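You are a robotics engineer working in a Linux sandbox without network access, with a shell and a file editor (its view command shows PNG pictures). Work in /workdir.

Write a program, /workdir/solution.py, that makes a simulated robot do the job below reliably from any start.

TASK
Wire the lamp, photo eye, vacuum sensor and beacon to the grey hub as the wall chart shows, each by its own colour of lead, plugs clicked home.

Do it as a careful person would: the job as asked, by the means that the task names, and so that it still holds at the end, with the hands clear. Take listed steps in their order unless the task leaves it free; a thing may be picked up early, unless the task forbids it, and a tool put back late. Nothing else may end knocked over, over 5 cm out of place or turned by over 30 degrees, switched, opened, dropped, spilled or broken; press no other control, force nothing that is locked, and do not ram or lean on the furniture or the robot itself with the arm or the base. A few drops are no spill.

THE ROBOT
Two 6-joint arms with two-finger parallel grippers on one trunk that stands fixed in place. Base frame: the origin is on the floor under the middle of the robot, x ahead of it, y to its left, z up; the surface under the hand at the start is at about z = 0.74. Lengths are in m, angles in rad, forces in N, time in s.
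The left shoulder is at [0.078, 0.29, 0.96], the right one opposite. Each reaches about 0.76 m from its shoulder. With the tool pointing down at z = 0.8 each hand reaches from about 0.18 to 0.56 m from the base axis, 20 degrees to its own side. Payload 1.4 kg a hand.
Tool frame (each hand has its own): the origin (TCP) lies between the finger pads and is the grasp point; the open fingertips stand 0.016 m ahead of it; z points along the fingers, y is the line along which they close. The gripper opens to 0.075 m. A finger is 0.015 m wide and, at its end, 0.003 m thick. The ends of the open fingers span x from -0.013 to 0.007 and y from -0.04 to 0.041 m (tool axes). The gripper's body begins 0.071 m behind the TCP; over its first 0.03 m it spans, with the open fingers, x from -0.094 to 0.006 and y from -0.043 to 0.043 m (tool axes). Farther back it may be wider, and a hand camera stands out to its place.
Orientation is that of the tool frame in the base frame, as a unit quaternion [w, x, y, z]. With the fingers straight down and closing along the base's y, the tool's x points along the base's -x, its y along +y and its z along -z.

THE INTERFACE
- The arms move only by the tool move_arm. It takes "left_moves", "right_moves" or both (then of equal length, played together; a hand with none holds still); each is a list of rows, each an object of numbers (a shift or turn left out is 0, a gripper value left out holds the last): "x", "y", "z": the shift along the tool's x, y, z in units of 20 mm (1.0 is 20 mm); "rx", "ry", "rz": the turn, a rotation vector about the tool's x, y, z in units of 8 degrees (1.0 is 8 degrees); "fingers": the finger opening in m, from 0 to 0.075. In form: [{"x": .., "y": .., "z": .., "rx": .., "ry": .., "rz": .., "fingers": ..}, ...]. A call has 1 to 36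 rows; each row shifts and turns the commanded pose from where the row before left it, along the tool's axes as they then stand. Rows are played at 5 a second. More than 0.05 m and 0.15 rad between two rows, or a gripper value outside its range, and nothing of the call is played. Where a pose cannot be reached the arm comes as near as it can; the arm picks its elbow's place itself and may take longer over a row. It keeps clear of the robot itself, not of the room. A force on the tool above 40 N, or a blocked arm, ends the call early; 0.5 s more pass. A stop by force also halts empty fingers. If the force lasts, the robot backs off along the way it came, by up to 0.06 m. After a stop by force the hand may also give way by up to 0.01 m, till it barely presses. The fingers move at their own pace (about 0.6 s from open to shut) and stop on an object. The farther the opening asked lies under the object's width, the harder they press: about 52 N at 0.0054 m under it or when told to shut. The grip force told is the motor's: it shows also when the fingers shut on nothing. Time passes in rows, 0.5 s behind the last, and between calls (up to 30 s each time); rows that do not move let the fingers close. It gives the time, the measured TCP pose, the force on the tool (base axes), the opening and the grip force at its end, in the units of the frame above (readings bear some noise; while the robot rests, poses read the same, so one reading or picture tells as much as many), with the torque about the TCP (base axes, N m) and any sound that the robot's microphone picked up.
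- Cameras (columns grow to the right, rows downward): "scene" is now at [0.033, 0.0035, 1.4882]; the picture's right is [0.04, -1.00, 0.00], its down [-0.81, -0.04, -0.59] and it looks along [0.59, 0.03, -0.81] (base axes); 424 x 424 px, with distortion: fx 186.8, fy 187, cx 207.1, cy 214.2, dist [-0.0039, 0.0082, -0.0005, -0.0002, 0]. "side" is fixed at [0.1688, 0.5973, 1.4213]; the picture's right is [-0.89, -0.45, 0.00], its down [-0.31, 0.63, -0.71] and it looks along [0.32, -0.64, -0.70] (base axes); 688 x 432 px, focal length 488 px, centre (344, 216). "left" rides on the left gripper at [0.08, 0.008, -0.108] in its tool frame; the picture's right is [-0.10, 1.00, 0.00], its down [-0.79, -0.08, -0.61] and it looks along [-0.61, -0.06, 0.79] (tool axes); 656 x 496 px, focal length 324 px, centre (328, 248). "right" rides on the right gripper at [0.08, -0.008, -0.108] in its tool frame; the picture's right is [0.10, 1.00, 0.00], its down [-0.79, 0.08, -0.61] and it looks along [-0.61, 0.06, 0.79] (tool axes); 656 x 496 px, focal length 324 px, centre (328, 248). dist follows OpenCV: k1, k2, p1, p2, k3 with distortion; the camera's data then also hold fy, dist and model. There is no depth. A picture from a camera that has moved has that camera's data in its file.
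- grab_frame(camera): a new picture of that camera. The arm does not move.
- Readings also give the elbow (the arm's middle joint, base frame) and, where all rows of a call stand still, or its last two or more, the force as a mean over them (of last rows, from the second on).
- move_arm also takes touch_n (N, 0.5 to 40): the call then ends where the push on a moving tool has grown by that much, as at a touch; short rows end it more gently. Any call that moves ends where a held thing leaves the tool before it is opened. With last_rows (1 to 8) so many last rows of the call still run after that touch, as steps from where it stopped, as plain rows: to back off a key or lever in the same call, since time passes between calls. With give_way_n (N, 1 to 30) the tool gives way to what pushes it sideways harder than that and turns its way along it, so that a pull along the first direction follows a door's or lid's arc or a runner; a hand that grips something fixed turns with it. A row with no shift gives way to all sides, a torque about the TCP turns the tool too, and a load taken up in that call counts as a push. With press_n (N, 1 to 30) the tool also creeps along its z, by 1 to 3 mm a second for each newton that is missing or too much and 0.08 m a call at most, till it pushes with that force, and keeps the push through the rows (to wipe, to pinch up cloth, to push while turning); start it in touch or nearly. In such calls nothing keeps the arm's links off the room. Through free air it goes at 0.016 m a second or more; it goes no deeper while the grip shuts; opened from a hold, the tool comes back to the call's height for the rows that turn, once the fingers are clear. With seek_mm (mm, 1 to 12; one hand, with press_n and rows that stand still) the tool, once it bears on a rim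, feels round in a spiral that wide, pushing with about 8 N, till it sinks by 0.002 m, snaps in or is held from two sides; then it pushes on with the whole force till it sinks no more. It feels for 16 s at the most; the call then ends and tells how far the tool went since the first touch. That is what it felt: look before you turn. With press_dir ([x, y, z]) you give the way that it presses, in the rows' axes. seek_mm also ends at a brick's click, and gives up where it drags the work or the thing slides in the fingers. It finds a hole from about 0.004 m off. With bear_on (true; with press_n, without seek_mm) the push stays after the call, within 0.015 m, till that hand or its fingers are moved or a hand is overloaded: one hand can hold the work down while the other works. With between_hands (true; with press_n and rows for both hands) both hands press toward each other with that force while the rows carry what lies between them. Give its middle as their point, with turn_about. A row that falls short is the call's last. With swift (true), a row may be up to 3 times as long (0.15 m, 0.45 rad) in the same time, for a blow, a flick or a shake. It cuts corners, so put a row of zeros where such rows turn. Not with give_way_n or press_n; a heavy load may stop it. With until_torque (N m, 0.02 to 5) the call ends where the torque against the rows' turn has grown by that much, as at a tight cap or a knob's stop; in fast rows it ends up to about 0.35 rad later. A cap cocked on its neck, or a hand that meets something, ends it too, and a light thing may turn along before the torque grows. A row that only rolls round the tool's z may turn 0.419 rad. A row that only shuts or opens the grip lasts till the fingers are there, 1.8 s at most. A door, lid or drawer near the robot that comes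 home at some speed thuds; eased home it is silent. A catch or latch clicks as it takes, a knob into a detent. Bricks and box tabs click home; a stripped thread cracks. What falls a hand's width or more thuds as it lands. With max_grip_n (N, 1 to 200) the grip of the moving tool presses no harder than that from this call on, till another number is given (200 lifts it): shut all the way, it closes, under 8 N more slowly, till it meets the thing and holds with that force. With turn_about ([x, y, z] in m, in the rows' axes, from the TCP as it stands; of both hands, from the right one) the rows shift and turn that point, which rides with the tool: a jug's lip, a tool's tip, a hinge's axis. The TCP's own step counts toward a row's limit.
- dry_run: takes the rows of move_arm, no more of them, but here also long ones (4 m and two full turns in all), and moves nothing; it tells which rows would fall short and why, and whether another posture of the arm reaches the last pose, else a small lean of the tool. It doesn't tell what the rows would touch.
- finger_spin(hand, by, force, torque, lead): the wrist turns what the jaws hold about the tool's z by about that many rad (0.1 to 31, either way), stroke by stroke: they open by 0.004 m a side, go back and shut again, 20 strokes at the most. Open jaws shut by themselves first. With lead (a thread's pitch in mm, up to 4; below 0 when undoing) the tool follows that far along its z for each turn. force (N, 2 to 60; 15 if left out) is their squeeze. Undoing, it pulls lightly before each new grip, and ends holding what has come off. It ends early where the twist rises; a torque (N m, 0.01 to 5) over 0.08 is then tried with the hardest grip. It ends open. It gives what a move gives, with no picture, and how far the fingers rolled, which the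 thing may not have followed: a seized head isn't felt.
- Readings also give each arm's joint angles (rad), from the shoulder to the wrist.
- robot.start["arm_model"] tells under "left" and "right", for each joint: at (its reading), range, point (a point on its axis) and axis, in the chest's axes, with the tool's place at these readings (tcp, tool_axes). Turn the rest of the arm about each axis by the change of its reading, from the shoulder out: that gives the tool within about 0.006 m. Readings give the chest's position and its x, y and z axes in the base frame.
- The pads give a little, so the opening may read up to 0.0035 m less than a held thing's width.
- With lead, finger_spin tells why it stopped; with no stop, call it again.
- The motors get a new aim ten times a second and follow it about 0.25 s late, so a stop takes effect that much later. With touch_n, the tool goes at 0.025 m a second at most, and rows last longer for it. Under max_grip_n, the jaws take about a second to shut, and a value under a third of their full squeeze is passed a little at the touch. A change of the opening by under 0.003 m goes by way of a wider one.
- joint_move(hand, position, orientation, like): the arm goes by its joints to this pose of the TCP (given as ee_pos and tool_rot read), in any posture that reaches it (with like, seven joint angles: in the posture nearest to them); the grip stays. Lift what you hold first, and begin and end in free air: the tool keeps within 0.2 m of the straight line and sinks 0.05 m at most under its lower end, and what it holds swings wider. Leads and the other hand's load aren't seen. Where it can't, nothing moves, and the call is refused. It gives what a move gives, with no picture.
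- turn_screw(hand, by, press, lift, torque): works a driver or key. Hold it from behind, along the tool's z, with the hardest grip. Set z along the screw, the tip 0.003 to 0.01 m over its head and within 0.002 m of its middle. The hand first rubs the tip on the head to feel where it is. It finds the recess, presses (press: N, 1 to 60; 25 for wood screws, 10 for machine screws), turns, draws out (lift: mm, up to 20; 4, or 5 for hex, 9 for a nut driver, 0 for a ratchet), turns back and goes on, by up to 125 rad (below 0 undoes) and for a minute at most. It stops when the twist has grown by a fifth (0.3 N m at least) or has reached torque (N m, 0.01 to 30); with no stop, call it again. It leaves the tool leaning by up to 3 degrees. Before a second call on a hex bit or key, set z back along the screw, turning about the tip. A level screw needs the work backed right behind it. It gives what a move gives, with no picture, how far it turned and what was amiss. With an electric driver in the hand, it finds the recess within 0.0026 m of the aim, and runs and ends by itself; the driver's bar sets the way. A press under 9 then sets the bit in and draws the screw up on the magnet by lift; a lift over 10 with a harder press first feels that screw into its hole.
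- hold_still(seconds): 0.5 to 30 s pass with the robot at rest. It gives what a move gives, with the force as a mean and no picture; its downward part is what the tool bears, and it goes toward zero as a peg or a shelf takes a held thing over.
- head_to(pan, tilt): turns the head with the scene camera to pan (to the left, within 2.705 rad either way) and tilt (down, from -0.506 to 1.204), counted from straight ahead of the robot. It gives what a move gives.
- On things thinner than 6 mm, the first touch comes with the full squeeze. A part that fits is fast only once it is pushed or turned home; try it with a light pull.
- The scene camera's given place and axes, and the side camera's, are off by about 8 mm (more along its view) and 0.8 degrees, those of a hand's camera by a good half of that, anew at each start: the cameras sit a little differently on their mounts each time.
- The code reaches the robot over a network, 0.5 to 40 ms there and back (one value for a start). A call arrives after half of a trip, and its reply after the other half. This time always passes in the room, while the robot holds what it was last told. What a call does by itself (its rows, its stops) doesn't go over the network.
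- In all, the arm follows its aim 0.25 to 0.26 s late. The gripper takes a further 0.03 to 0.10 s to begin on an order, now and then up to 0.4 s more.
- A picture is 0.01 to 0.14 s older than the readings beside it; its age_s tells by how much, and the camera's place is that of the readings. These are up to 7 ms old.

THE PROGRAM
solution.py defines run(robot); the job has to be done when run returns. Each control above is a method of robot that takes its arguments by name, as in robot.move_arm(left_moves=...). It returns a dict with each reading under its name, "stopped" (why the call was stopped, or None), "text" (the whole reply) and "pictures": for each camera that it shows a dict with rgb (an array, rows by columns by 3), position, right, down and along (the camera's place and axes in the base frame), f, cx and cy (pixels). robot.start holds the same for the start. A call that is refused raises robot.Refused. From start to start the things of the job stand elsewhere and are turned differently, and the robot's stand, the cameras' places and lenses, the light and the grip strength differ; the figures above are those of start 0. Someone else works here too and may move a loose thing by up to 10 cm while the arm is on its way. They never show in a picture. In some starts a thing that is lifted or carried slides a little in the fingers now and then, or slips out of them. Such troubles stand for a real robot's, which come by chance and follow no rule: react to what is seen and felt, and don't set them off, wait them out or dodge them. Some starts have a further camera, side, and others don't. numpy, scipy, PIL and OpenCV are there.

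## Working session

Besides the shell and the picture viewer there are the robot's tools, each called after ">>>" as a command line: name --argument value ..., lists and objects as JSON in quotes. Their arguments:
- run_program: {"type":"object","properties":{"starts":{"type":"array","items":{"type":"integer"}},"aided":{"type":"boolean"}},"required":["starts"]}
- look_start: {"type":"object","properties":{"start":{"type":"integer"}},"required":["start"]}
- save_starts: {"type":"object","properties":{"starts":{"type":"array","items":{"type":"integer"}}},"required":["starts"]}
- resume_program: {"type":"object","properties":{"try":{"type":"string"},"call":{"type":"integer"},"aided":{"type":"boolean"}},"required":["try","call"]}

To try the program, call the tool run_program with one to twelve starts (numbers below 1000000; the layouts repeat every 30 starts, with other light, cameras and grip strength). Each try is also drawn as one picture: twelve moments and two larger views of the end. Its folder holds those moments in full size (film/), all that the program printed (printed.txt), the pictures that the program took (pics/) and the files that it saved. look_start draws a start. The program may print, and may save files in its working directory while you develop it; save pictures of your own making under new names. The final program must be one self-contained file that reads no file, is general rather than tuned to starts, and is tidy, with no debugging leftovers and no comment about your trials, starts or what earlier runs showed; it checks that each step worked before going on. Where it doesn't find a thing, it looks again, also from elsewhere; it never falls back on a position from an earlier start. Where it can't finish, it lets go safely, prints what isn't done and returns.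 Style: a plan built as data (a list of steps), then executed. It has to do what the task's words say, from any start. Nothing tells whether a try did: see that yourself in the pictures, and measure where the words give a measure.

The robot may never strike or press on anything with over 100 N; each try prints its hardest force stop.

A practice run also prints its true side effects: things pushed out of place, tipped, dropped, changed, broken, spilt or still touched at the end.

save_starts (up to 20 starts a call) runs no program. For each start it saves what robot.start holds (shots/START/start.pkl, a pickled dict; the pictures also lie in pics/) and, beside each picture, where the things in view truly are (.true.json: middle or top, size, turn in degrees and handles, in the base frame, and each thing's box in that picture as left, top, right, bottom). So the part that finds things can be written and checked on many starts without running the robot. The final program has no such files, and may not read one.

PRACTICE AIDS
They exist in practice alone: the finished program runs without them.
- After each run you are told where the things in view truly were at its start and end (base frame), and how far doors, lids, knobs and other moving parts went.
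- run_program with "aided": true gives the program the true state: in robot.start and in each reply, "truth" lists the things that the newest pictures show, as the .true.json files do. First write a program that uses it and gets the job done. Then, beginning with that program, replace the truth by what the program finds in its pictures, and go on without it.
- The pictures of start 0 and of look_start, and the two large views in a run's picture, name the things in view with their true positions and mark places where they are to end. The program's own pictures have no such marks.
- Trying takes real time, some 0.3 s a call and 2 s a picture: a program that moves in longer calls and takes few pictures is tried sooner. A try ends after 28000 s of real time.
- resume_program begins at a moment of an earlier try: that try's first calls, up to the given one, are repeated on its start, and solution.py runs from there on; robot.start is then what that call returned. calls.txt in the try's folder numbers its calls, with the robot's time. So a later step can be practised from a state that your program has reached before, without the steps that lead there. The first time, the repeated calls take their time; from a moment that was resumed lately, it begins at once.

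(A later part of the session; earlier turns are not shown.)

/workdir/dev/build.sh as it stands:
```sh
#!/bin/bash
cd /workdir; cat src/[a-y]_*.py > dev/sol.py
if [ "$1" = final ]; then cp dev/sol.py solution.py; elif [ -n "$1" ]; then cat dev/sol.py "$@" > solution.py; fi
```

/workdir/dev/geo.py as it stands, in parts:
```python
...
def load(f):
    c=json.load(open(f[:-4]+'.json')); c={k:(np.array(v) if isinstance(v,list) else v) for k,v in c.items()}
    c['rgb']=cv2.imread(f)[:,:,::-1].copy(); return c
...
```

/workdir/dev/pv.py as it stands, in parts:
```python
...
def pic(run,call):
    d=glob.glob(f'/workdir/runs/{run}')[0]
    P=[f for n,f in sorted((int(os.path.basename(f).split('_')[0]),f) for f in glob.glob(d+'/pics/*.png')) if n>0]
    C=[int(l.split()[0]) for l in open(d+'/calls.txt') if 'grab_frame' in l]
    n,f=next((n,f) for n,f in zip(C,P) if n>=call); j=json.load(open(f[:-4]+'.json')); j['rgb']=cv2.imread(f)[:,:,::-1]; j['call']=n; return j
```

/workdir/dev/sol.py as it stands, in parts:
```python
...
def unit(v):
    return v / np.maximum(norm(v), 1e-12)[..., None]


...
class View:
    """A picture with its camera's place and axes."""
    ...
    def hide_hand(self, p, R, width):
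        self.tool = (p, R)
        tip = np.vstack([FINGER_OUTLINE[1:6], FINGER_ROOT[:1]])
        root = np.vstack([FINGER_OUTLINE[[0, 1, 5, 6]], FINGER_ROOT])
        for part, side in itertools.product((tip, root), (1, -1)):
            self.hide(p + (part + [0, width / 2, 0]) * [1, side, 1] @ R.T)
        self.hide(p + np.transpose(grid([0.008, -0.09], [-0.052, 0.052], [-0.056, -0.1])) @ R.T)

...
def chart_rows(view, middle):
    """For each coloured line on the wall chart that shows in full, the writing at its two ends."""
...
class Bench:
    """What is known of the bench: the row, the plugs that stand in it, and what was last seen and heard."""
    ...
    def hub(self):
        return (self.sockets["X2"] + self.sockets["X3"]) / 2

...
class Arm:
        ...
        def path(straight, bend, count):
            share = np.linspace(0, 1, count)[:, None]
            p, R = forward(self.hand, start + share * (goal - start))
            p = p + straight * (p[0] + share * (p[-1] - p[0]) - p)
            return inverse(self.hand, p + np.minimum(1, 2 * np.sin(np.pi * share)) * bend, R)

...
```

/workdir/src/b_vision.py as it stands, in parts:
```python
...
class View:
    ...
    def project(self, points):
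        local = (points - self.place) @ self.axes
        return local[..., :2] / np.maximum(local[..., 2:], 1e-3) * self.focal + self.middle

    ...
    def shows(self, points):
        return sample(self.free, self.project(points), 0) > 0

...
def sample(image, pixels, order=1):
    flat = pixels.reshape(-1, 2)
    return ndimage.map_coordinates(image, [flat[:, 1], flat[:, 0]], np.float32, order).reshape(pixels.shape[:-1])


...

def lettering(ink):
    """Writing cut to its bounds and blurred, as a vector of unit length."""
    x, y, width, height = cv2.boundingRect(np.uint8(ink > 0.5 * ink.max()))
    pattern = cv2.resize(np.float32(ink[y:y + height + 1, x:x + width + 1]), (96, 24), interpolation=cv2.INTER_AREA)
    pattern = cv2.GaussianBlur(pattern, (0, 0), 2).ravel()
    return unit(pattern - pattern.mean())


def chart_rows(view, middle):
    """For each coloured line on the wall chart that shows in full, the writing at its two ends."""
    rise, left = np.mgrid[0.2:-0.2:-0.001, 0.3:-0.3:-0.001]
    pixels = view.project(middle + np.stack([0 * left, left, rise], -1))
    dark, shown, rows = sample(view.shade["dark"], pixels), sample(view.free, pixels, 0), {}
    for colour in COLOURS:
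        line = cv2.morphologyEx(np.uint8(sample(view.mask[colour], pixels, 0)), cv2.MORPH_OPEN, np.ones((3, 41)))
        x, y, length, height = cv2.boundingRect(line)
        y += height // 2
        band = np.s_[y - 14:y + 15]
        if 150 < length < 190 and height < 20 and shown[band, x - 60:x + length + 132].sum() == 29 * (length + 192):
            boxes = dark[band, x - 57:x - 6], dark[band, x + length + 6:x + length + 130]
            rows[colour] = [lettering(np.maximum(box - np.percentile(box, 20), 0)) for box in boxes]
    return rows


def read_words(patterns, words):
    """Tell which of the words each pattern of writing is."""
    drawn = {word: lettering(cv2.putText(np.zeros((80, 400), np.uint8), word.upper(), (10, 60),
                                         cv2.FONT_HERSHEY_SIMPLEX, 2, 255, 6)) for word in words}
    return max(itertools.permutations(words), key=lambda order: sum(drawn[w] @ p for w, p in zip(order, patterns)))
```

```bash
cd /workdir && cat src/f_job.py | tail -n +331
```

```text
        collar = arm.held.centre + SEATED * arm.held.axis
        for push in PUSHES:
            arm.exert(-push * UP, collar)
            p, R = arm.pose
            if "snap" in self.bench.heard or (push > PUSHES[0] and (p + R @ collar - ring)[2] > 0.0035):
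                break
        arm.exert(0 * UP, collar)
        return "snap" in self.bench.heard

    # ---- one lead after the other

    def advance(self, colour, sockets):
        """Do the next thing that brings a plug of this colour nearer to one of the sockets."""
        arm = self.holder
        if arm is None:
            return self.inspect() if "pop" in self.bench.heard else self.pick(colour, sockets)
        if arm.width < 0.001:
            return self.let_go(arm)
        if arm.width > GRIP_RANGE[0] and arm.setbacks < 3:
            if held_along(arm.held) < 0.008 and arm.held.axis[2] > 0.5:
                options = {name: seating_pose(arm, arm.held, name) for name in sockets}
                name = min(options, key=lambda n: options[n][0] + sockets[n])
                if np.isfinite(options[name][0]):
                    return self.seat(arm, name, options[name][1])
            if passing := plan_passing(arm, sockets):
                return self.pass_over(arm, *passing)
        return self.put_down(arm, sockets) if arm.setbacks < 6 else self.let_go(arm)

    def recover(self):
        """Bring hands that a setback has left among the things up into the clear."""
        for arm in self.arms:
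            arm.setbacks += 1
            p, R = arm.pose
            with suppress(Setback):
                if arm.held and p[2] < OVER_LEADS - 0.01:
                    arm.slide(p + (OVER_LEADS - p[2]) * UP, R)
                elif p[2] < TRAVEL_FLOOR + 0.025:
                    self.let_go(arm)

    def connect(self, colour, port, device):
        for _ in range(MOST_STEPS):
            sockets = {name: extra for name, extra in ((port, 0), (device, 0.8)) if name not in self.bench.plugged}
            if not sockets:
                return
            try:
                self.advance(colour, sockets)
                for arm in self.arms:
                    arm.setbacks = 0
            except Setback as setback:
                print(f"{colour} lead: {setback}; trying again")
                self.recover()
        if arm := self.holder:
            try:
                self.put_down(arm, {port: 0})
            except Setback:
                self.let_go(arm)

    def plan_wiring(self):
        """The steps that are still to do, the nearest lead first."""
        def distance(colour):
            return min((plug.centre[0] for plug in self.bench.lying if plug.colour == colour), default=1)

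        colours = sorted(dict(self.missing()), key=distance)
        return [("connect", colour, *self.chart[colour]) for colour in colours] + [("inspect",)] * bool(colours)

    def stand_clear(self):
        for arm in self.arms + self.arms[:1]:
            with suppress(Setback):
                arm.park()

    def execute(self, plan):
        for name, *arguments in plan:
            getattr(self, name)(*arguments)


def run(robot):
    job = Wiring(robot)
    try:
        job.execute([("find_row",), ("calibrate", "right"), ("calibrate", "left"), ("read_chart",)])
        for _ in range(3):
            job.execute(job.plan_wiring())
    except Setback as setback:
        print(f"not finished: {setback}")
    job.stand_clear()
    for colour, name in job.missing():
        print(f"not done: the {colour} lead is not plugged into {name}")
```

```bash
cd /workdir && ls runs | tail -20; ls runs/013_start1 | grep -v '^d0\|^d1\|^d2' ; cat dev/sm.py dev/lg.sh dev/pv.py dev/ed.py; head -5 runs/013_start1/calls.txt
```

```text
003_start0
004_start0
004_start1
004_start13
005_start0
006_start0
007_start0
008_start0
009_start0
010_start0
011_start0
012_start0
013_start0
013_start1
013_start10
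013_start13
calls.txt
film
film.png
log.txt
pics
printed.txt
solution.py
views.pkl
wrench.txt
import sys,glob,re
# compact story of each run
AB={'pick':'P','pass_over':'H','seat':'S','put_down':'DOWN','drag':'DRAG','inspect':'I','reseat':'RESEAT','unhook':'UNHOOK','sweep':'SWEEP'}
for d in sorted(sum((glob.glob('/workdir/runs/'+a) for a in sys.argv[1:]),[])):
    out=[];n=0
    for l in open(d+'/log.txt'):
        m=re.match(r'\s*(\d+)\s+(\d+)\s+(\d+)\s+(.*)',l)
        if not m and l.lstrip().startswith('['): continue
        if not m:
            t=l.strip().replace('; trying again','').replace('the ','');t=t.split('lead: ')[-1]
            out.append('!%s:[%s]'%(n,t[:44])); continue
        n,ts,tr,r=m.groups(); w=r.split()
        if w[0]=='>':
            if w[1]=='connect': out.append('\n  %s %s:'%(n,w[2]))
            elif w[1] in AB: out.append(AB[w[1]]+(w[2][0]+w[3][:3] if w[1]=='seat' else ''))
        elif w[0]=='grasp': out[-1]+=w[1][0]+w[9]+('' if w[5]=='17.5' else '/s'+w[5])
        elif w[0]=='exert' and w[1].startswith('-11'): out[-1]+='.'
        elif w[0]=='TEXT':
            if 'snap' in r: out[-1]+='*'
            x=[t for t in eval(r[5:]) if t!='heard: snap' and not t.startswith('stops so far')]
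            if x: out.append('<%s %s>'%(n,x[0][:50]))
        elif w[0]=='END': out.append('\n  END %s calls %ss real %ss missing %s'%(n,ts,tr,r[4:r.index('{')]))
    print(d.split('/')[-1],'\n'.join(x[:520] for x in ' '.join(out).split('\n')))
#!/bin/bash
awk -v a=$2 -v b=$3 '$1+0>=a && $1+0<=b {$2="";$3="";print}' /workdir/runs/$1/log.txt | grep -v "stops so far\|exert 0.0\|> search\|> let_go\|> recover" | cut -c1-${4:-130}
import sys,glob,os,json,cv2,numpy as np
def pic(run,call):
    d=glob.glob(f'/workdir/runs/{run}')[0]
    P=[f for n,f in sorted((int(os.path.basename(f).split('_')[0]),f) for f in glob.glob(d+'/pics/*.png')) if n>0]
    C=[int(l.split()[0]) for l in open(d+'/calls.txt') if 'grab_frame' in l]
    n,f=next((n,f) for n,f in zip(C,P) if n>=call); j=json.load(open(f[:-4]+'.json')); j['rgb']=cv2.imread(f)[:,:,::-1]; j['call']=n; return j
def sub(path,a,b,n=1):
    path='/workdir/'+path; s=open(path).read(); assert a in s,(path,a); open(path,'w').write(s.replace(a,b,n))
1 1.4 s move_arm
2 4.9 s move_arm
3 5.0 s grab_frame
4 8.4 s move_arm
5 12.7 s move_arm
```

```bash
cd /workdir && dev/lg.sh 013_start1 615 670 220; awk '$1>=625 && $1<=660' runs/013_start1/wrench.txt | awk '{printf "%s %s | %s %s %s %s %s %s | %s %s %s %s %s %s | %s %s %s | %s %s %s\n",$1,$2,$3,$4,$6,$7,$8,$9,$10,$11,$12,$13,$14,$15,$16,$17,$18,$19,$20,$21}'
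```

```text
616   fit share 0.94 moved [0.4 0.4 2.6] err [-16. 2. -2.] tilt 61/62
619   grip right w 13.0 F [-1.4 -2.1 -0.1] at [0.321 0.154 0.932] z [ 0.44 0.57 -0.69]
622   > seat right eye .
625   fit share 0.75 moved [ 0.8 -0.4 0.6] err [-16. 1. -2.] tilt 1/2
625   held right a -14.1 s -1.3 off 1.3 w 12.8
629   fit share 0.69 moved [ 0.7 -0.2 0.9] err [-18. 3. -1.] tilt 0/2
629   held right a -13.9 s -1.0 off 1.1 w 12.8
636   exert -11.0 F [ 0. -1.4 10.6] pin [2.9 0.8 4.9] tilt 0.5
637   exert -20.0 F [ 0.8 -1.9 19.5] pin [0.7 0.6 3.2] tilt 2.9
638   exert -27.0 F [ 0.5 -1.2 18.7] pin [0.7 0.6 3.2] tilt 2.9
643   > seat right eye .
645   > seat right eye .
647   > put_down right {'eye': 0.8}
649   > put_down right {'eye': 0.8}
651   > put_down right {'eye': 0.8}
656   > pick yellow {'eye': 0.8}
659   seen ygb [0.234 0.193 0.745] yaw 16 err [-18. 2. -12.] tilt 89/52
659   grasp left cost 2.0 s 17.5 open 27 a -120 roll 0 [0.234 0.193 0.745]
662   fit share 1.00 moved [-1.5 -0.1 7.1] err [-20. 2. -7.] tilt 57/52
665   grip left w 12.8 F [0.6 0.2 0.8] at [0.253 0.202 0.756] z [-0.48 -0.15 -0.86]
667   fit share 0.73 moved [ 0.3 -1.2 3.3] err [-17. 2. -3.] tilt 56/52
667   held left a -86.0 s 20.5 off -4.4 w 12.8
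667   > pass_over left [-0.045 0.434 1.876 1.034 0.72 0.373] -0.002 -0.262 [-0.125 0.967 0.224]
669   fit share 0.97 moved [ 0.3 -0.6 0.6] err [-17. 5. 0.] tilt 50/57 SLID
669   held left a -70.1 s 23.4 off -4.8 w 12.8
669   > pass_over left [0.021 0.468 1.774 1.106 0.839 0.356] -0.002 -0.262 [0.321 0.866 0.383]
626 1 | 1.075 0.939 1.121 1.005 1.326 1.454 | 1.0809 0.9411 1.1278 1.0082 1.3239 1.4632 | 0.7 1.3 0.7 | 0.01 0.03 0.08
627 1 | 1.084 0.941 1.115 1.021 1.326 1.468 | 1.0889 0.9411 1.1162 1.0219 1.3285 1.4743 | -1.2 -2.8 0.6 | 0.02 0.04 0.04
628 1 | 1.084 0.944 1.101 1.025 1.33 1.466 | 1.0903 0.9404 1.1085 1.0241 1.3324 1.4758 | -1.0 -0.9 -0.5 | -0.01 0.04 0.05
630 1 | 1.086 0.946 1.101 1.019 1.33 1.468 | 1.0924 0.94 1.1185 1.0129 1.3377 1.4774 | 0.9 0.8 -0.9 | 0.01 0.03 0.03
631 1 | 1.089 0.946 1.107 1.012 1.34 1.477 | 1.0931 0.9388 1.1301 1.0044 1.3425 1.4787 | 1.8 1.4 0.2 | -0.03 0.01 0.05
632 1 | 1.086 0.946 1.126 1.004 1.34 1.473 | 1.0917 0.936 1.1386 1.0007 1.3395 1.4738 | -0.7 -0.9 0.0 | -0.02 0.02 -0.04
633 1 | 1.089 0.946 1.122 1.009 1.34 1.473 | 1.0934 0.9336 1.1304 1.0065 1.3378 1.4715 | -2.6 -4.0 -0.7 | 0.07 0.0 0.01
634 1 | 1.087 0.944 1.115 1.012 1.34 1.47 | 1.0922 0.9319 1.124 1.0073 1.3351 1.4694 | -0.8 -1.2 0.3 | 0.04 0.01 0.01
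635 1 | 1.087 0.951 1.115 0.988 1.34 1.47 | 1.0922 0.9484 1.1465 0.9683 1.3351 1.4694 | -0.2 -1.9 0.8 | -0.03 -0.01 -0.01
636 1 | 1.082 0.963 1.107 0.998 1.328 1.464 | 1.086 1.0222 1.1537 0.9985 1.3844 1.4635 | 0.03 -1.38 10.57 | -0.01 -0.03 -0.03
637 1 | 1.07 0.977 1.103 1.004 1.288 1.456 | 1.0813 1.0899 1.179 1.0102 1.4117 1.4541 | 0.78 -1.94 19.49 | -0.05 -0.05 0.03
638 1 | 1.07 0.979 1.103 1.004 1.288 1.456 | 1.0698 1.1481 1.1956 1.0154 1.41 1.445 | 0.5 -1.2 18.7 | -0.08 -0.04 0.04
639 1 | 1.075 0.937 1.103 0.99 1.295 1.457 | 1.0698 0.978 1.1044 1.0014 1.2872 1.4562 | 0.47 0.27 -0.03 | -0.01 -0.03 0.06
640 1 | 1.091 0.904 1.093 1.007 1.335 1.471 | 1.0862 0.9381 1.109 1.0207 1.3367 1.4692 | -1.1 -1.3 -0.6 | 0.03 0.02 0.04
641 1 | 1.091 0.876 1.054 1.08 1.335 1.471 | 1.0862 0.9133 1.0538 1.1007 1.3367 1.4692 | -0.7 -0.8 -0.7 | 0.04 0.02 0.04
642 1 | 1.089 0.901 1.11 1.005 1.337 1.471 | 1.0809 0.9657 1.1306 1.0127 1.3369 1.4669 | 0.3 -0.3 0.2 | -0.01 0.05 0.0
643 1 | 1.093 0.864 1.101 0.993 1.342 1.473 | 1.0877 0.9007 1.1105 1.0049 1.3363 1.472 | 1.9 2.8 -0.4 | -0.05 0.0 0.02
644 1 | 1.093 0.846 1.007 1.136 1.34 1.48 | 1.0892 0.8932 1.0229 1.1494 1.3366 1.479 | 0.4 -0.8 -0.6 | 0.06 -0.01 0.04
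645 1 | 1.094 0.845 1.096 0.991 1.344 1.48 | 1.0877 0.9007 1.1105 1.0049 1.3363 1.472 | 0.3 1.2 -0.2 | 0.01 0.02 0.01
646 1 | 1.094 0.77 1.154 1.031 1.344 1.655 | 1.0904 0.8053 1.1819 1.0341 1.3384 1.66 | 1.4 2.7 -0.8 | -0.02 0.0 0.07
647 1 | 1.094 0.841 1.089 1.002 1.344 1.487 | 1.0877 0.9007 1.1105 1.0049 1.3363 1.472 | -0.8 -0.6 0.1 | -0.01 0.01 -0.04
648 1 | 1.154 0.789 1.225 0.394 1.759 -0.026 | 1.1474 0.84 1.2589 0.3909 1.7526 -0.0397 | 0.2 0.4 0.9 | -0.03 0.07 -0.01
649 1 | 1.1 0.84 1.08 1.004 1.354 1.477 | 1.0877 0.9007 1.1105 1.0049 1.3363 1.472 | 1.1 2.7 0.4 | -0.02 0.04 0.0
650 1 | 0.763 0.279 2.025 0.799 2.098 1.782 | 0.7451 0.3431 2.0295 0.8213 2.1309 1.7778 | -0.4 -0.2 1.2 | 0.01 0.06 0.04
651 1 | 1.096 0.834 1.107 0.997 1.354 1.492 | 1.0877 0.9007 1.1105 1.0049 1.3363 1.472 | -2.0 -2.4 0.2 | -0.02 -0.02 0.01
652 1 | 1.049 0.78 1.25 0.382 1.454 0.028 | 1.0383 0.8285 1.2813 0.3696 1.4554 0.016 | 0.2 0.2 -0.7 | -0.04 0.05 -0.03
653 1 | 1.091 0.827 1.094 0.998 1.349 1.471 | 1.0877 0.9007 1.1105 1.0049 1.3363 1.472 | 1.6 1.8 1.1 | -0.06 0.02 0.03
654 1 | 1.091 0.831 1.098 0.997 1.347 1.471 | 1.0877 0.9007 1.1105 1.0049 1.3363 1.472 | 0.11 -0.8 0.41 | 0.01 -0.04 0.0
655 1 | 1.087 0.763 1.049 1.052 1.351 1.471 | 1.0781 0.8062 1.0462 1.0766 1.3465 1.4604 | -0.2 0.1 -0.9 | 0.04 0.01 -0.01
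656 1 | 1.087 0.763 0.82 1.267 1.351 1.47 | 1.0781 0.8231 0.8173 1.2885 1.3465 1.4604 | -2.7 -4.2 -2.0 | 0.07 -0.01 0.02
657 1 | -0.209 -0.056 1.892 1.196 1.497 -0.251 | -0.182 -0.0137 1.8376 1.2372 1.5826 -0.2337 | -1.9 0.6 -0.9 | 0.03 -0.05 -0.04
658 -1 | 0.408 0.353 1.918 1.11 1.384 0.433 | 0.4064 0.387 1.8845 1.1145 1.3751 0.4312 | -1.2 0.4 0.3 | 0.03 0.04 -0.02
660 -1 | 0.182 0.548 1.883 1.105 1.292 0.436 | 0.174 0.5756 1.8769 1.1041 1.2824 0.4403 | 0.0 -0.4 0.7 | 0.01 0.02 -0.03
```

```bash
cd /workdir && cat > solution.py <<'E'
import time
def run(robot):
    print('t0',time.time())
    def show(r): print([l for l in r['text'].split('\n') if not l.startswith(('left','chest','head'))], [k for k in r if not k.startswith(('left','right'))])
    r=robot.move_arm(right_moves=[{'x':-2.0}]*12+[{'x':0}]*2); show(r)
    r=robot.move_arm(right_moves=[{'x':2.0}]*3+[{'x':0}]*2); show(r)
    t=time.time()
    for i in range(5): robot.grab_frame(camera='left')
    print('5 pics',time.time()-t); t=time.time()
    for i in range(5): robot.move_arm(right_moves=[{'x':0.1}])
    print('5 short',time.time()-t); t=time.time()
    r=robot.move_arm(right_moves=[{'x':0.05}]*25)
    print('25 rows',time.time()-t); t=time.time()
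    for i in range(5): r=robot.dry_run(right_moves=[{'x':0.1}])
    print('5 dry',time.time()-t, r['text']); t=time.time()
    print('t1',time.time())
E
```

```text
(no output)
```

>>> run_program --starts '[0]' --aided true

```text
start 0: the program ran to its end; ended at 13 s after 18 calls; force stops 0; side effects: none; picture: runs/014_start0/film.png
truly, at the start (base frame, m): yellow lead middle [0.437, -0.152, 0.742]; yellow plug middle [0.427, -0.017, 0.747], turned -3.0 degrees; yellow plug middle [0.386, -0.027, 0.747], turned -89.0 degrees; red lead middle [0.425, 0.261, 0.742]; red plug middle [0.44, 0.127, 0.747], turned 157.0 degrees; red plug middle [0.399, 0.129, 0.747], turned 15.0 degrees; green lead middle [0.567, 0.21, 0.742]; green plug middle [0.526, 0.081, 0.747], turned 146.0 degrees; green plug middle [0.488, 0.1, 0.747], turned -4.0 degrees; blue lead middle [0.552, -0.124, 0.742]; blue plug middle [0.518, 0.007, 0.747], turned 11.0 degrees; blue plug middle [0.479, -0.01, 0.747], turned -145.0 degrees
truly, at the end (base frame, m): yellow lead middle [0.437, -0.152, 0.742]; yellow plug middle [0.427, -0.017, 0.747], turned -3.0 degrees; yellow plug middle [0.386, -0.027, 0.747], turned -89.0 degrees; red lead middle [0.425, 0.261, 0.742]; red plug middle [0.44, 0.127, 0.747], turned 157.0 degrees; red plug middle [0.399, 0.129, 0.747], turned 15.0 degrees; green lead middle [0.567, 0.21, 0.742]; green plug middle [0.526, 0.081, 0.747], turned 146.0 degrees; green plug middle [0.488, 0.1, 0.747], turned -4.0 degrees; blue lead middle [0.552, -0.124, 0.742]; blue plug middle [0.518, 0.007, 0.747], turned 11.0 degrees; blue plug middle [0.479, -0.01, 0.747], turned -145.0 degrees
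t0 1797991726.213004
['time: 1.5', 'right_ee_pos: [0.4367, -0.1466, 0.9684]', 'right_tool_rot: [0.007, 0.0, 1.0, 0.007]', 'right_force: [-5.7, -2.1, -2.1]', 'right_wrist_torque: [-0.03, 0.0, -0.07]', 'right_width: 0.0749', 'right_grip_force: 0.1', 'right_joint angles: [0.347, 0.735, 0.0, 0.864, 1.525, 1.562, 0.347]', 'right_elbow: [0.2449, -0.233, 1.156]', 'right hand out of reach, approached as far as the arm can: row 4 (row 4: joint 4 at its end (1 is at the shoulder); short by 0.021 m and 0.0 rad)', "right joints allow a turn about the tool's z of: [1.745, -2.443]"] ['stopped', 'text', 'time', 'chest position', 'chest axes', 'head pan, tilt', 'truth', 'pictures']
['time: 3.0', 'right_ee_pos: [0.3197, -0.1489, 0.9618]', 'right_tool_rot: [-0.002, -0.003, 1.0, 0.004]', 'right_force: [1.7, 1.3, 1.0]', 'right_mean force: [2.06, 0.33, 0.6]', 'right_wrist_torque: [-0.06, -0.01, 0.02]', 'right_width: 0.0749', 'right_grip_force: 0.2', 'right_joint angles: [0.457, 0.258, 0.0, 1.606, 1.278, 1.562, 0.452]', 'right_elbow: [0.1381, -0.261, 1.215]', "right joints allow a turn about the tool's z of: [1.571, -2.618]"] ['stopped', 'text', 'time', 'chest position', 'chest axes', 'head pan, tilt', 'truth', 'pictures']
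5 pics 4.773639678955078
5 short 3.5172195434570312
25 rows 4.4140942096710205
5 dry 0.8160676956176758 every row is in reach
t1 1797991742.749279
```

>>> run_program --starts '[1]' --aided true

```text
start 1: the program ran to its end; ended at 12 s after 18 calls; force stops 1, the hardest at 40 N; side effects: none; picture: runs/015_start1/film.png
truly, at the start (base frame, m): yellow lead middle [0.299, -0.244, 0.742]; yellow plug middle [0.337, -0.114, 0.747], turned -24.0 degrees; yellow plug middle [0.295, -0.109, 0.747], turned -109.0 degrees; red lead middle [0.343, 0.211, 0.742]; red plug middle [0.333, 0.076, 0.747], turned 134.0 degrees; red plug middle [0.292, 0.086, 0.747], turned 16.0 degrees; green lead middle [0.42, 0.247, 0.742]; green plug middle [0.43, 0.113, 0.747], turned 168.0 degrees; green plug middle [0.389, 0.116, 0.747], turned 17.0 degrees; blue lead middle [0.452, -0.166, 0.742]; blue plug middle [0.427, -0.033, 0.747], turned 7.0 degrees; blue plug middle [0.387, -0.047, 0.747], turned -149.0 degrees
truly, at the end (base frame, m): yellow lead middle [0.299, -0.244, 0.742]; yellow plug middle [0.337, -0.114, 0.747], turned -24.0 degrees; yellow plug middle [0.295, -0.109, 0.747], turned -109.0 degrees; red lead middle [0.343, 0.211, 0.742]; red plug middle [0.333, 0.076, 0.747], turned 134.0 degrees; red plug middle [0.292, 0.086, 0.747], turned 16.0 degrees; green lead middle [0.42, 0.247, 0.742]; green plug middle [0.43, 0.113, 0.747], turned 168.0 degrees; green plug middle [0.389, 0.116, 0.747], turned 17.0 degrees; blue lead middle [0.452, -0.166, 0.742]; blue plug middle [0.427, -0.033, 0.747], turned 7.0 degrees; blue plug middle [0.387, -0.047, 0.747], turned -149.0 degrees
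t0 1797991796.7730415
['time: 1.3', 'right_ee_pos: [0.4017, -0.216, 0.9936]', 'right_tool_rot: [0.007, -0.001, 1.0, 0.004]', 'right_force: [-3.9, -0.5, -1.3]', 'right_wrist_torque: [0.0, 0.07, -0.06]', 'right_width: 0.075', 'right_grip_force: 0.0', 'right_joint angles: [0.213, 0.48, 0.0, 1.169, 1.477, 1.566, 0.211]', 'right_elbow: [0.199, -0.2701, 1.194]', 'right hand out of reach, approached as far as the arm can: row 3 (row 3: joint 4 at its end (1 is at the shoulder); short by 0.021 m and 0.0 rad)', "right joints allow a turn about the tool's z of: [1.92, -2.269]", 'the right forearm leant on something, up to 74 N', 'hardest press of base, trunk or arm so far: 73 N', 'stops so far: 1, the hardest at 40 N', 'stopped in row 4 (right hand): the force on the tool passed its limit at 40 N (the readings are from after the stop); the commanded pose is now the measured one'] ['stopped', 'text', 'time', 'the right forearm leant on something, up to 74 N', 'chest position', 'chest axes', 'head pan, tilt', 'hardest press of base, trunk or arm so far', 'stops so far', 'stopped in row 4 (right hand)', 'truth', 'pictures']
['time: 2.8', 'right_ee_pos: [0.2848, -0.2165, 0.9904]', 'right_tool_rot: [0.007, -0.004, 1.0, 0.005]', 'right_force: [2.3, 0.4, 0.6]', 'right_mean force: [1.26, 0.01, 0.81]', 'right_wrist_torque: [-0.03, 0.01, 0.05]', 'right_width: 0.075', 'right_grip_force: 0.0', 'right_joint angles: [0.298, 0.021, 0.0, 1.761, 1.344, 1.566, 0.291]', 'right_elbow: [0.084, -0.2921, 1.224]', "right joints allow a turn about the tool's z of: [1.745, -2.443]", 'the right forearm leant on something, up to 22 N', 'hardest press of base, trunk or arm so far: 73 N', 'stops so far: 1, the hardest at 40 N'] ['stopped', 'text', 'time', 'the right forearm leant on something, up to 22 N', 'chest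 position', 'chest axes', 'head pan, tilt', 'hardest press of base, trunk or arm so far', 'stops so far', 'truth', 'pictures']
5 pics 4.695614814758301
5 short 3.0605971813201904
25 rows 4.421322345733643
5 dry 0.8756697177886963 every row is in reach
t1 1797991812.1609187
```

```bash
cd /workdir && python3 dev/sm.py '013_start0' '013_start10' '013_start13'; ls runs/015_start1/film; grep -c . runs/013_start10/calls.txt; grep -c grab runs/013_start10/calls.txt; grep -E "> (calibrate|read_chart|connect|pick|pass_over|seat|inspect|let_go)" runs/013_start10/log.txt | cut -c1-50 | head -30
```

```text
013_start0 
  77 yellow: Pl98 H SrX3.* Pl90/s-6.0 DOWN P !141:[yellow plug is no longer where it was] Pl-105 H Sreye.* 
  188 red: Pr111 !197:[red plug is no longer where it was] Pr111 H SlX2 !236:[left hand is held back] SlX2... !292:[plug does not click home in X2] SlX2... !344:[plug does not click home in X2] DOWN Pr111 H SlX2.* Pr-105/s14.5 H Sllam..* 
  462 blue: Pl98 H SrX4.* Pl98/s14.5 !508:[fingers have come down on something] Pr-70/s-6.0 DOWN Pl-105 H Srvac.* 
  578 green: Pr125 !594:[fingers did not close on green plug alone] P DRAGl-90/s0.0 <615 stopped in row 4 (left hand): the held thing left > !615:[stopped in row 4 (left hand): held thing lef] Pr111 H SlX1.* Pl-90 H Srbea.* I 
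  END 721 calls 1048s real 1543s missing [] 
013_start10 
  71 red: Pl-90 H SrX2..* Pr125 !148:[right hand is held back] P !157:[red plug is no longer where it was] Pr125/s14.5 !166:[right hand is held back] Pl-90/s3.0 DOWN Pr-105 H Sllam.* 
  240 yellow: Pl98 H SrX3... !326:[plug does not click home in X3] SrX3*. Pl-70/s-6.0 DOWN Pr-90 H Sleye.* 
  408 green: Pl-105 H Srbea.* Pl60/s-6.0 !457:[fingers have come down on something] P DRAGl90/s0.0 Pl-70/s-6.0 DOWN Pr-105 H SlX1.* 
  551 blue: Pl98 !558:[fingers have come down on something] Pl98 H SrX4 !596:[plug has turned in fingers] SrX4 !600:[plug has turned in fingers] SrX4.* Pl-70/s3.0 DOWN Pl-90 H Srvac.* I 
  END 697 calls 1009s real 1231s missing [] 
013_start13 
  75 red: Pr98 H !105:[left fingers did not close on plug alone] H SlX2.* Pr98/s14.5 !150:[fingers have come down on something] Pr98 H Sllam.* 
  200 yellow: Pl111 H SrX3..* Pl98 H !292:[right fingers did not close on plug alone] H !310:[right fingers did not close on plug alone] H !328:[right fingers did not close on plug alone] DOWN Pl98 H Sreye..*. 
  410 green: Pr-105 H SlX1.* Pl-90 !461:[fingers have come down on something] P DRAGr-70/s0.0 Pr90/s-6.0 !506:[fingers did not close on green plug alone] P DRAGl90/s0.0 Pl-90/s14.5 H Srbea <565 heard: pop> !567:[right hand is held back] Srbea !573:[right hand is held back] Srbea..* 
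  614 blue: I Pl111 H SrX4.* Pl-105 H Srvac.. !734:[plug has turned in fingers] Srvac.* I 
  762 green: P DRAG !790:[green lead offers no hold] P DRAG !821:[green lead offers no hold] P DRAG !837:[green lead offers no hold] P DRAG !867:[green lead offers no hold] P DRAG !895:[green lead offers no hold] P DRAG !901:[green lead offers no hold] P DRAG !931:[green lead offers no hold] P DRAG !959:[green lead offers no hold] P DRAGr110/s0.0 P DRAG !1013:[green lead offers no hold] P DRAG !1021:[green lead offers no hold] P DRAG !1029:[green lead offers no hold] P DRAG !1037:[green lead offers no hold] P DRAG 
  1294 yellow: Pr98 H Sleye.* I 
  1350 green: P DRAGr90/s0.0 <1360 stopped in row 4 (right hand): the force on the to> !1360:[stopped in row 4 (right hand): force on tool] P DRAGr90/s0.0 !1374:[right hand is held back] P DRAGr90/s0.0 !1388:[right hand is held back] P DRAGr-70/s0.0 !1402:[right hand is held back] P DRAGr-70/s0.0 !1417:[right hand is held back] P DRAG !1427:[green lead offers no hold] P DRAG !1435:[green lead offers no hold] P DRAG !1443:[green lead offers no hold] P DRAG !1451:[green lead offers no hold] P DRAG !1459:[green lead o
  END 1752 calls 2248s real 2873s missing [('green', 'beacon')] 
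00_0s.png
01_0s.png
02_5s.png
03_5s.png
04_5s.png
05_5s.png
06_12s.png
07_12s.png
08_12s.png
09_12s.png
10_12s.png
11_12s.png
697
133
   6    14    11  > calibrate right
  31    52    51  > calibrate left
  57    98    93  > read_chart
  71   123   116  > connect red X2 lamp
  71   123   116    > pick red {'X2': 0, 'lamp': 0
  85   144   135    > pass_over left [-0.001  0.95
  98   164   160    > seat right X2 .
 136   217   229      > let_go right
 139   220   231    > pick red {'lamp': 0.8}
 151   246   247      > let_go right
 153   248   249    > pick red {'lamp': 0.8}
 157   253   253    > pick red {'lamp': 0.8}
 169   280   273      > let_go right
 171   282   274    > pick red {'lamp': 0.8}
 188   310   302      > let_go left
 191   314   304    > pick red {'lamp': 0.8}
 206   334   320    > pass_over right [0.417 1.11 
 222   354   341    > seat left lamp .
 237   371   364      > let_go left
 240   375   366  > connect yellow X3 eye
 240   375   366    > pick yellow {'X3': 0, 'eye':
 258   405   389    > pass_over left [ 0.358  0.97
 277   428   420    > seat right X3 .
 328   502   531    > seat right X3 .
 341   516   551      > let_go right
 344   520   556    > pick yellow {'eye': 0.8}
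 357   548   587      > let_go left
 360   552   592    > pick yellow {'eye': 0.8}
 377   576   612    > pass_over right [0.109 0.977
 389   592   634    > seat left eye .
```

View /workdir/runs/015_start1/film.png

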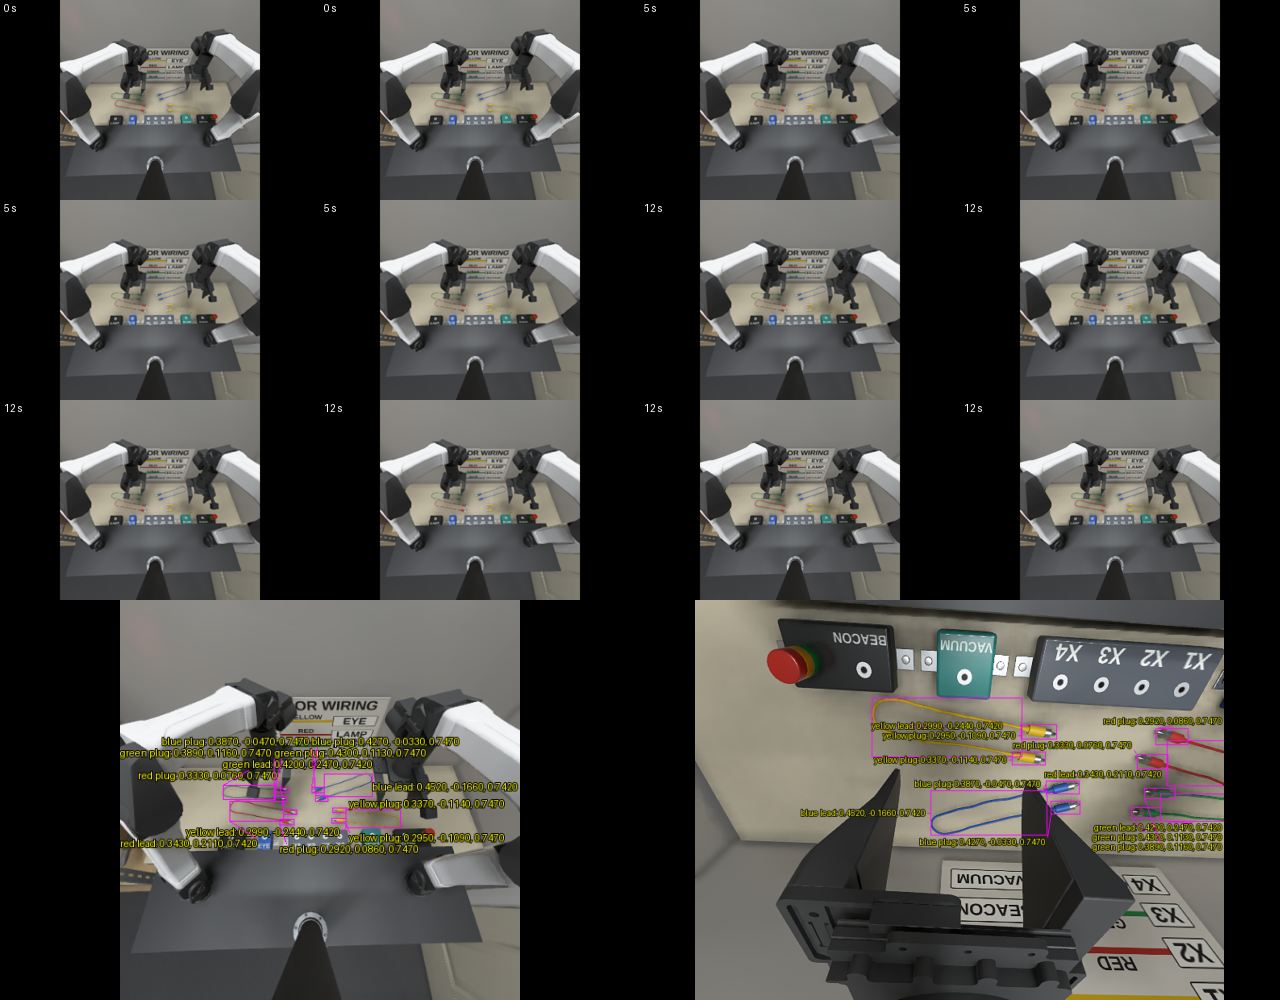

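```bash
cd /workdir && cat > dev/vw.py <<'E'
import sys,pickle,numpy as np
sys.path.insert(0,'/workdir/dev')
from pv import pic
import sol
def recs(run,kind='view'):
    f=open(f'/workdir/runs/{run}/views.pkl','rb'); out=[]
    while True:
        try: r=pickle.load(f)
        except Exception: return out
        if r[0]==kind: out.append(r)
def view(run,r):
    v=sol.View(pic(run,r[1]),r[3],r[4]); v.hide_hand(*r[5],r[6]); return v
def bench(r):
    b=sol.Bench(); b.calibration.state=r[8]; b.calibration.sightings=[1]; b.plugged=r[9]; return b
E
cat > dev/c1.py <<'E'
from vw import *
import cv2,re
ims=[];data=[]
for run in ['013_start0','013_start1','013_start10','013_start13']:
    L=open(f'/workdir/runs/{run}/log.txt').read().split('\n')
    a=[int(l.split()[0]) for l in L if '> read_chart' in l][0]; b=[int(l.split()[0]) for l in L if '> connect' in l][0]
    for r in recs(run):
        if a<r[1]<=b:
            v=view(run,r); B=bench(r); middle=np.array([B.hub[0]+sol.WALL_BEHIND,B.hub[1],0.93])
            inks=[]; old=sol.lettering; sol.lettering=lambda ink:ink
            rows=sol.chart_rows(v,middle); sol.lettering=old
            print(run,r[1],list(rows))
            for c,(l,rr) in rows.items():
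                data.append((run,c,l,rr))
                im=np.hstack([l/l.max(),np.ones((29,2)),rr/rr.max()]); ims.append(np.vstack([im,np.ones((1,im.shape[1]))]))
pickle.dump(data,open('/tmp/chart.pkl','wb'))
while len(ims)%3: ims.append(ims[0]*0)
im=np.vstack([np.hstack(ims[i:i+3]) for i in range(0,len(ims),3)])
cv2.imwrite('/tmp/m.png',cv2.resize(im*255,None,fx=2,fy=2))
E
cd dev && ./build.sh && python3 c1.py
```

```text
013_start0 65 ['red', 'green']
013_start0 68 ['red', 'green']
013_start0 71 ['red', 'yellow']
013_start0 74 ['red', 'yellow']
013_start0 77 ['green', 'blue']
013_start1 63 ['red', 'green']
013_start1 66 ['red', 'yellow', 'green']
013_start1 69 ['red', 'yellow']
013_start1 72 ['red', 'yellow', 'green']
013_start1 75 ['green', 'blue']
013_start10 59 ['red', 'green']
013_start10 62 ['red', 'yellow']
013_start10 65 ['red', 'yellow', 'green']
013_start10 68 ['yellow']
013_start10 71 ['green', 'blue']
013_start13 63 ['red', 'green']
013_start13 66 ['red', 'green']
013_start13 69 ['red', 'yellow']
013_start13 72 ['red', 'yellow']
013_start13 75 ['green', 'blue'][ WARN:0@1.626] global loadsave.cpp:1063 imwrite_ Unsupported depth image for selected encoder is fallbacked to CV_8U.
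```

View /tmp/m.png

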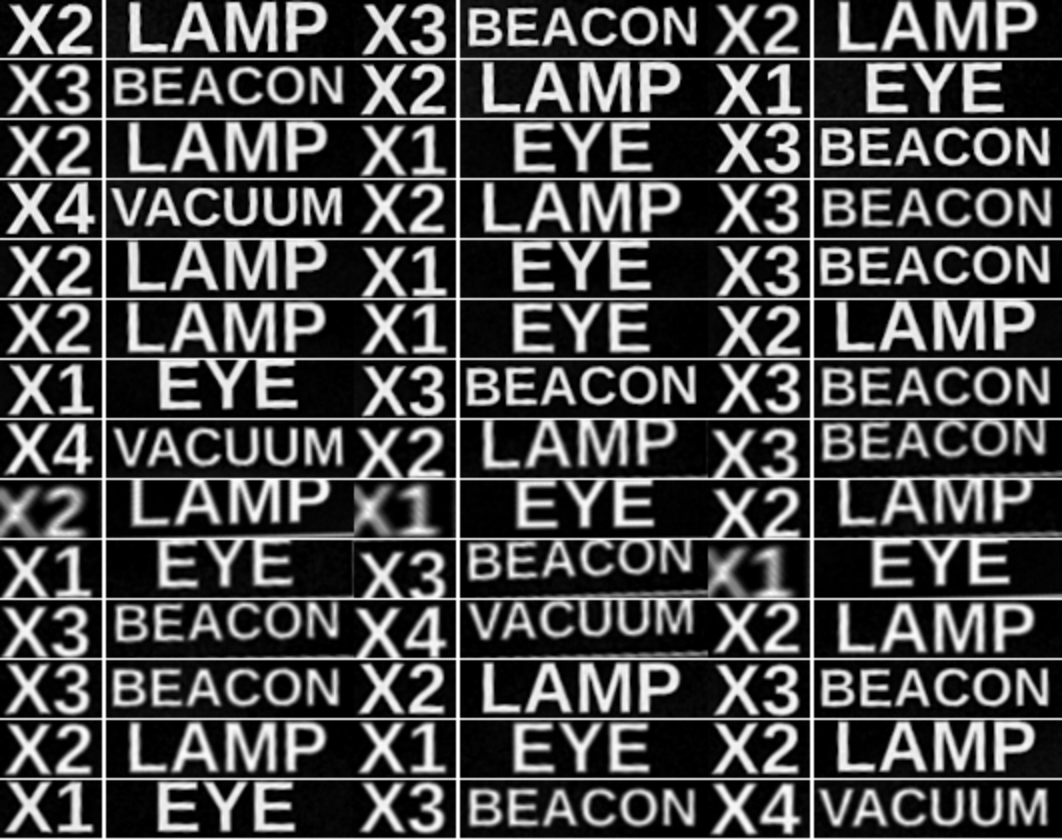

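```bash
cd /workdir && python3 - <<'E'
import sys; sys.path.insert(0,'dev')
from ed import sub
s=open('src/b_vision.py').read()
i=s.index('def lettering(ink)')
s=s[:i]+'''def lettering(ink):
    """Writing, without the frame round it, cut to its bounds and blurred, as a vector of unit length."""
    _, parts, bounds, _ = cv2.connectedComponentsWithStats(np.uint8(ink > 0.5 * ink.max()))
    letters = np.isin(parts, np.flatnonzero((bounds[:, 3] > 10) & (bounds[:, 3] < 0.85 * len(ink))))
    x, y, width, height = cv2.boundingRect(np.uint8(letters))
    pattern = cv2.resize(np.float32(ink[y:y + height + 1, x:x + width + 1]), (96, 24), interpolation=cv2.INTER_AREA)
    pattern = cv2.GaussianBlur(pattern, (0, 0), 1.5).ravel()
    return unit(pattern - pattern.mean())


def likeness(ink, word):
    """How much some writing looks like the word."""
    drawn = [cv2.putText(np.zeros((80, 400), np.uint8), word.upper(), (10, 60), font, 2, 255, 6)
             for font in (cv2.FONT_HERSHEY_SIMPLEX, cv2.FONT_HERSHEY_COMPLEX)]
    return np.mean([lettering(pattern) @ lettering(ink) for pattern in drawn])


def chart_labels(view, middle, colour):
    """The writing at the two ends of the wall chart's line of this colour, or None unless all of it shows."""
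    rise, left = np.mgrid[0.2:-0.2:-0.001, 0.3:-0.3:-0.001]
    wall = middle + np.stack([0 * left, left, rise], -1)
    tinted = np.uint8(sample(view.mask[colour], view.project(wall), 0))
    count, parts = cv2.connectedComponents(cv2.morphologyEx(tinted, cv2.MORPH_OPEN, np.ones((3, 21))))
    for line in (wall[parts == k] for k in range(1, count)):
        along = np.linalg.eigh(np.cov(line.T))[1][:, -1]
        along, length = -along * np.sign(along[1]), np.ptp(line @ along)
        down = np.linspace(-0.11, 0.11, 38)[:, None, None] * np.cross([1, 0, 0], along)
        labels = [view.project(line.mean(0) + length * (down + np.arange(start, end, 0.006)[:, None] * along))
                  for start, end in ((-0.87, -0.53), (0.53, 1.29))]
        if 0.14 < length < 0.2 and abs(along[2]) < 0.15 and all(sample(view.free, label, 0).all() for label in labels):
            inks = [sample(view.shade["dark"], label) for label in labels]
            return [np.maximum(ink - np.percentile(ink, 20), 0) for ink in inks]
    return None
'''
open('src/b_vision.py','w').write(s)
E
cat > dev/c1.py <<'E'
from vw import *
import cv2,re
np.set_printoptions(precision=2,suppress=True)
ims=[]
for run in sys.argv[1:]:
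    L=open(f'/workdir/runs/{run}/log.txt').read().split('\n')
    a=[int(l.split()[0]) for l in L if '> read_chart' in l][0]; b=[int(l.split()[0]) for l in L if '> connect' in l][0]
    for r in recs(run):
        if a<r[1]<=b:
            v=view(run,r); B=bench(r); middle=np.array([B.hub[0]+sol.WALL_BEHIND,B.hub[1],0.93])
            for c in sol.COLOURS:
                x=sol.chart_labels(v,middle,c)
                if x is None: continue
                l,rr=x
                print(run,r[1],c,np.array([sol.likeness(l,w) for w in sol.PORTS]),np.array([sol.likeness(rr,w) for w in sol.DEVICES]))
                im=np.hstack([l/l.max(),np.ones((len(l),2)),rr/rr.max()]); ims.append(np.vstack([im,np.ones((1,im.shape[1]))]))
while len(ims)%4: ims.append(ims[0]*0)
im=np.vstack([np.hstack(ims[i:i+4]) for i in range(0,len(ims),4)])
cv2.imwrite('/tmp/m.png',np.uint8(cv2.resize(im*255,None,fx=1.3,fy=1.3)))
E
cd dev && ./build.sh && python3 c1.py 013_start0 013_start1 013_start10 013_start13 | sort -k3,3 -s; python3 -c "import cv2,PIL;print(cv2.__version__,PIL.__version__)"
```

```text
013_start0 77 blue [0.53 0.42 0.49 0.71] [ 0.04 -0.14  0.81  0.13]
013_start1 75 blue [0.46 0.44 0.51 0.79] [ 0.06 -0.14  0.82  0.09]
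013_start10 71 blue [0.51 0.44 0.5  0.76] [ 0.07 -0.13  0.73  0.05]
013_start13 75 blue [0.44 0.42 0.48 0.77] [ 0.06 -0.17  0.76  0.11]
013_start0 65 green [0.54 0.65 0.72 0.37] [ 0.12 -0.06 -0.1   0.02]
013_start0 68 green [0.55 0.7  0.76 0.36] [-0.06  0.14  0.1   0.76]
013_start0 77 green [0.53 0.66 0.73 0.36] [-0.1   0.11  0.08  0.72]
013_start1 63 green [0.56 0.7  0.75 0.37] [-0.07  0.09  0.1   0.67]
013_start1 66 green [0.53 0.7  0.76 0.35] [-0.08  0.08  0.08  0.68]
013_start1 75 green [0.52 0.64 0.72 0.32] [-0.08  0.09  0.05  0.7 ]
013_start10 59 green [0.45 0.72 0.79 0.41] [-0.08  0.1   0.01  0.67]
013_start10 71 green [0.56 0.69 0.75 0.35] [-0.08  0.12  0.03  0.71]
013_start13 63 green [0.53 0.71 0.77 0.4 ] [-0.08  0.13  0.06  0.76]
013_start13 66 green [0.47 0.65 0.74 0.36] [-0.06  0.1   0.08  0.75]
013_start13 75 green [0.51 0.72 0.78 0.42] [-0.07  0.11  0.05  0.71]
013_start0 65 red [0.46 0.77 0.62 0.36] [ 0.61 -0.05 -0.16 -0.08]
013_start0 68 red [0.46 0.82 0.64 0.37] [ 0.65 -0.07 -0.16 -0.08]
013_start0 71 red [0.47 0.77 0.6  0.32] [ 0.62 -0.05 -0.17 -0.08]
013_start0 74 red [0.47 0.79 0.62 0.32] [ 0.67 -0.07 -0.16 -0.09]
013_start1 63 red [0.5  0.76 0.59 0.3 ] [ 0.62 -0.07 -0.16 -0.08]
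013_start1 66 red [0.5  0.75 0.57 0.3 ] [ 0.62 -0.06 -0.15 -0.09]
013_start1 69 red [0.43 0.81 0.65 0.37] [ 0.63 -0.06 -0.17 -0.07]
013_start1 72 red [0.46 0.81 0.64 0.38] [ 0.63 -0.05 -0.16 -0.08]
013_start10 59 red [0.44 0.81 0.65 0.38] [ 0.62 -0.04 -0.17 -0.06]
013_start10 62 red [0.36 0.73 0.54 0.3 ] [ 0.62 -0.07 -0.17 -0.08]
013_start10 65 red [0.47 0.78 0.61 0.31] [ 0.64 -0.06 -0.17 -0.07]
013_start13 63 red [0.44 0.81 0.64 0.34] [ 0.63 -0.05 -0.16 -0.07]
013_start13 66 red [0.47 0.81 0.63 0.36] [ 0.61 -0.06 -0.17 -0.08]
013_start13 69 red [0.48 0.8  0.64 0.36] [ 0.65 -0.05 -0.16 -0.07]
013_start13 72 red [0.5  0.76 0.59 0.31] [ 0.65 -0.07 -0.16 -0.08]
013_start0 71 yellow [0.54 0.54 0.51 0.58] [-0.09  0.75 -0.12  0.19]
013_start0 74 yellow [0.5  0.56 0.52 0.61] [-0.07  0.71 -0.13  0.21]
013_start1 69 yellow [0.52 0.56 0.52 0.59] [-0.07  0.73 -0.12  0.18]
013_start1 72 yellow [0.56 0.51 0.49 0.57] [-0.09  0.74 -0.11  0.2 ]
013_start10 62 yellow [0.3  0.49 0.45 0.51] [-0.09  0.74 -0.1   0.17]
013_start10 65 yellow [0.54 0.54 0.53 0.63] [-0.07  0.7  -0.12  0.18]
013_start10 68 yellow [0.44 0.54 0.52 0.54] [-0.08  0.75 -0.1   0.17]
013_start13 69 yellow [0.54 0.55 0.53 0.6 ] [-0.08  0.72 -0.12  0.19]
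013_start13 72 yellow [0.55 0.54 0.51 0.59] [-0.08  0.74 -0.12  0.2 ]
4.12.0 12.3.0
```

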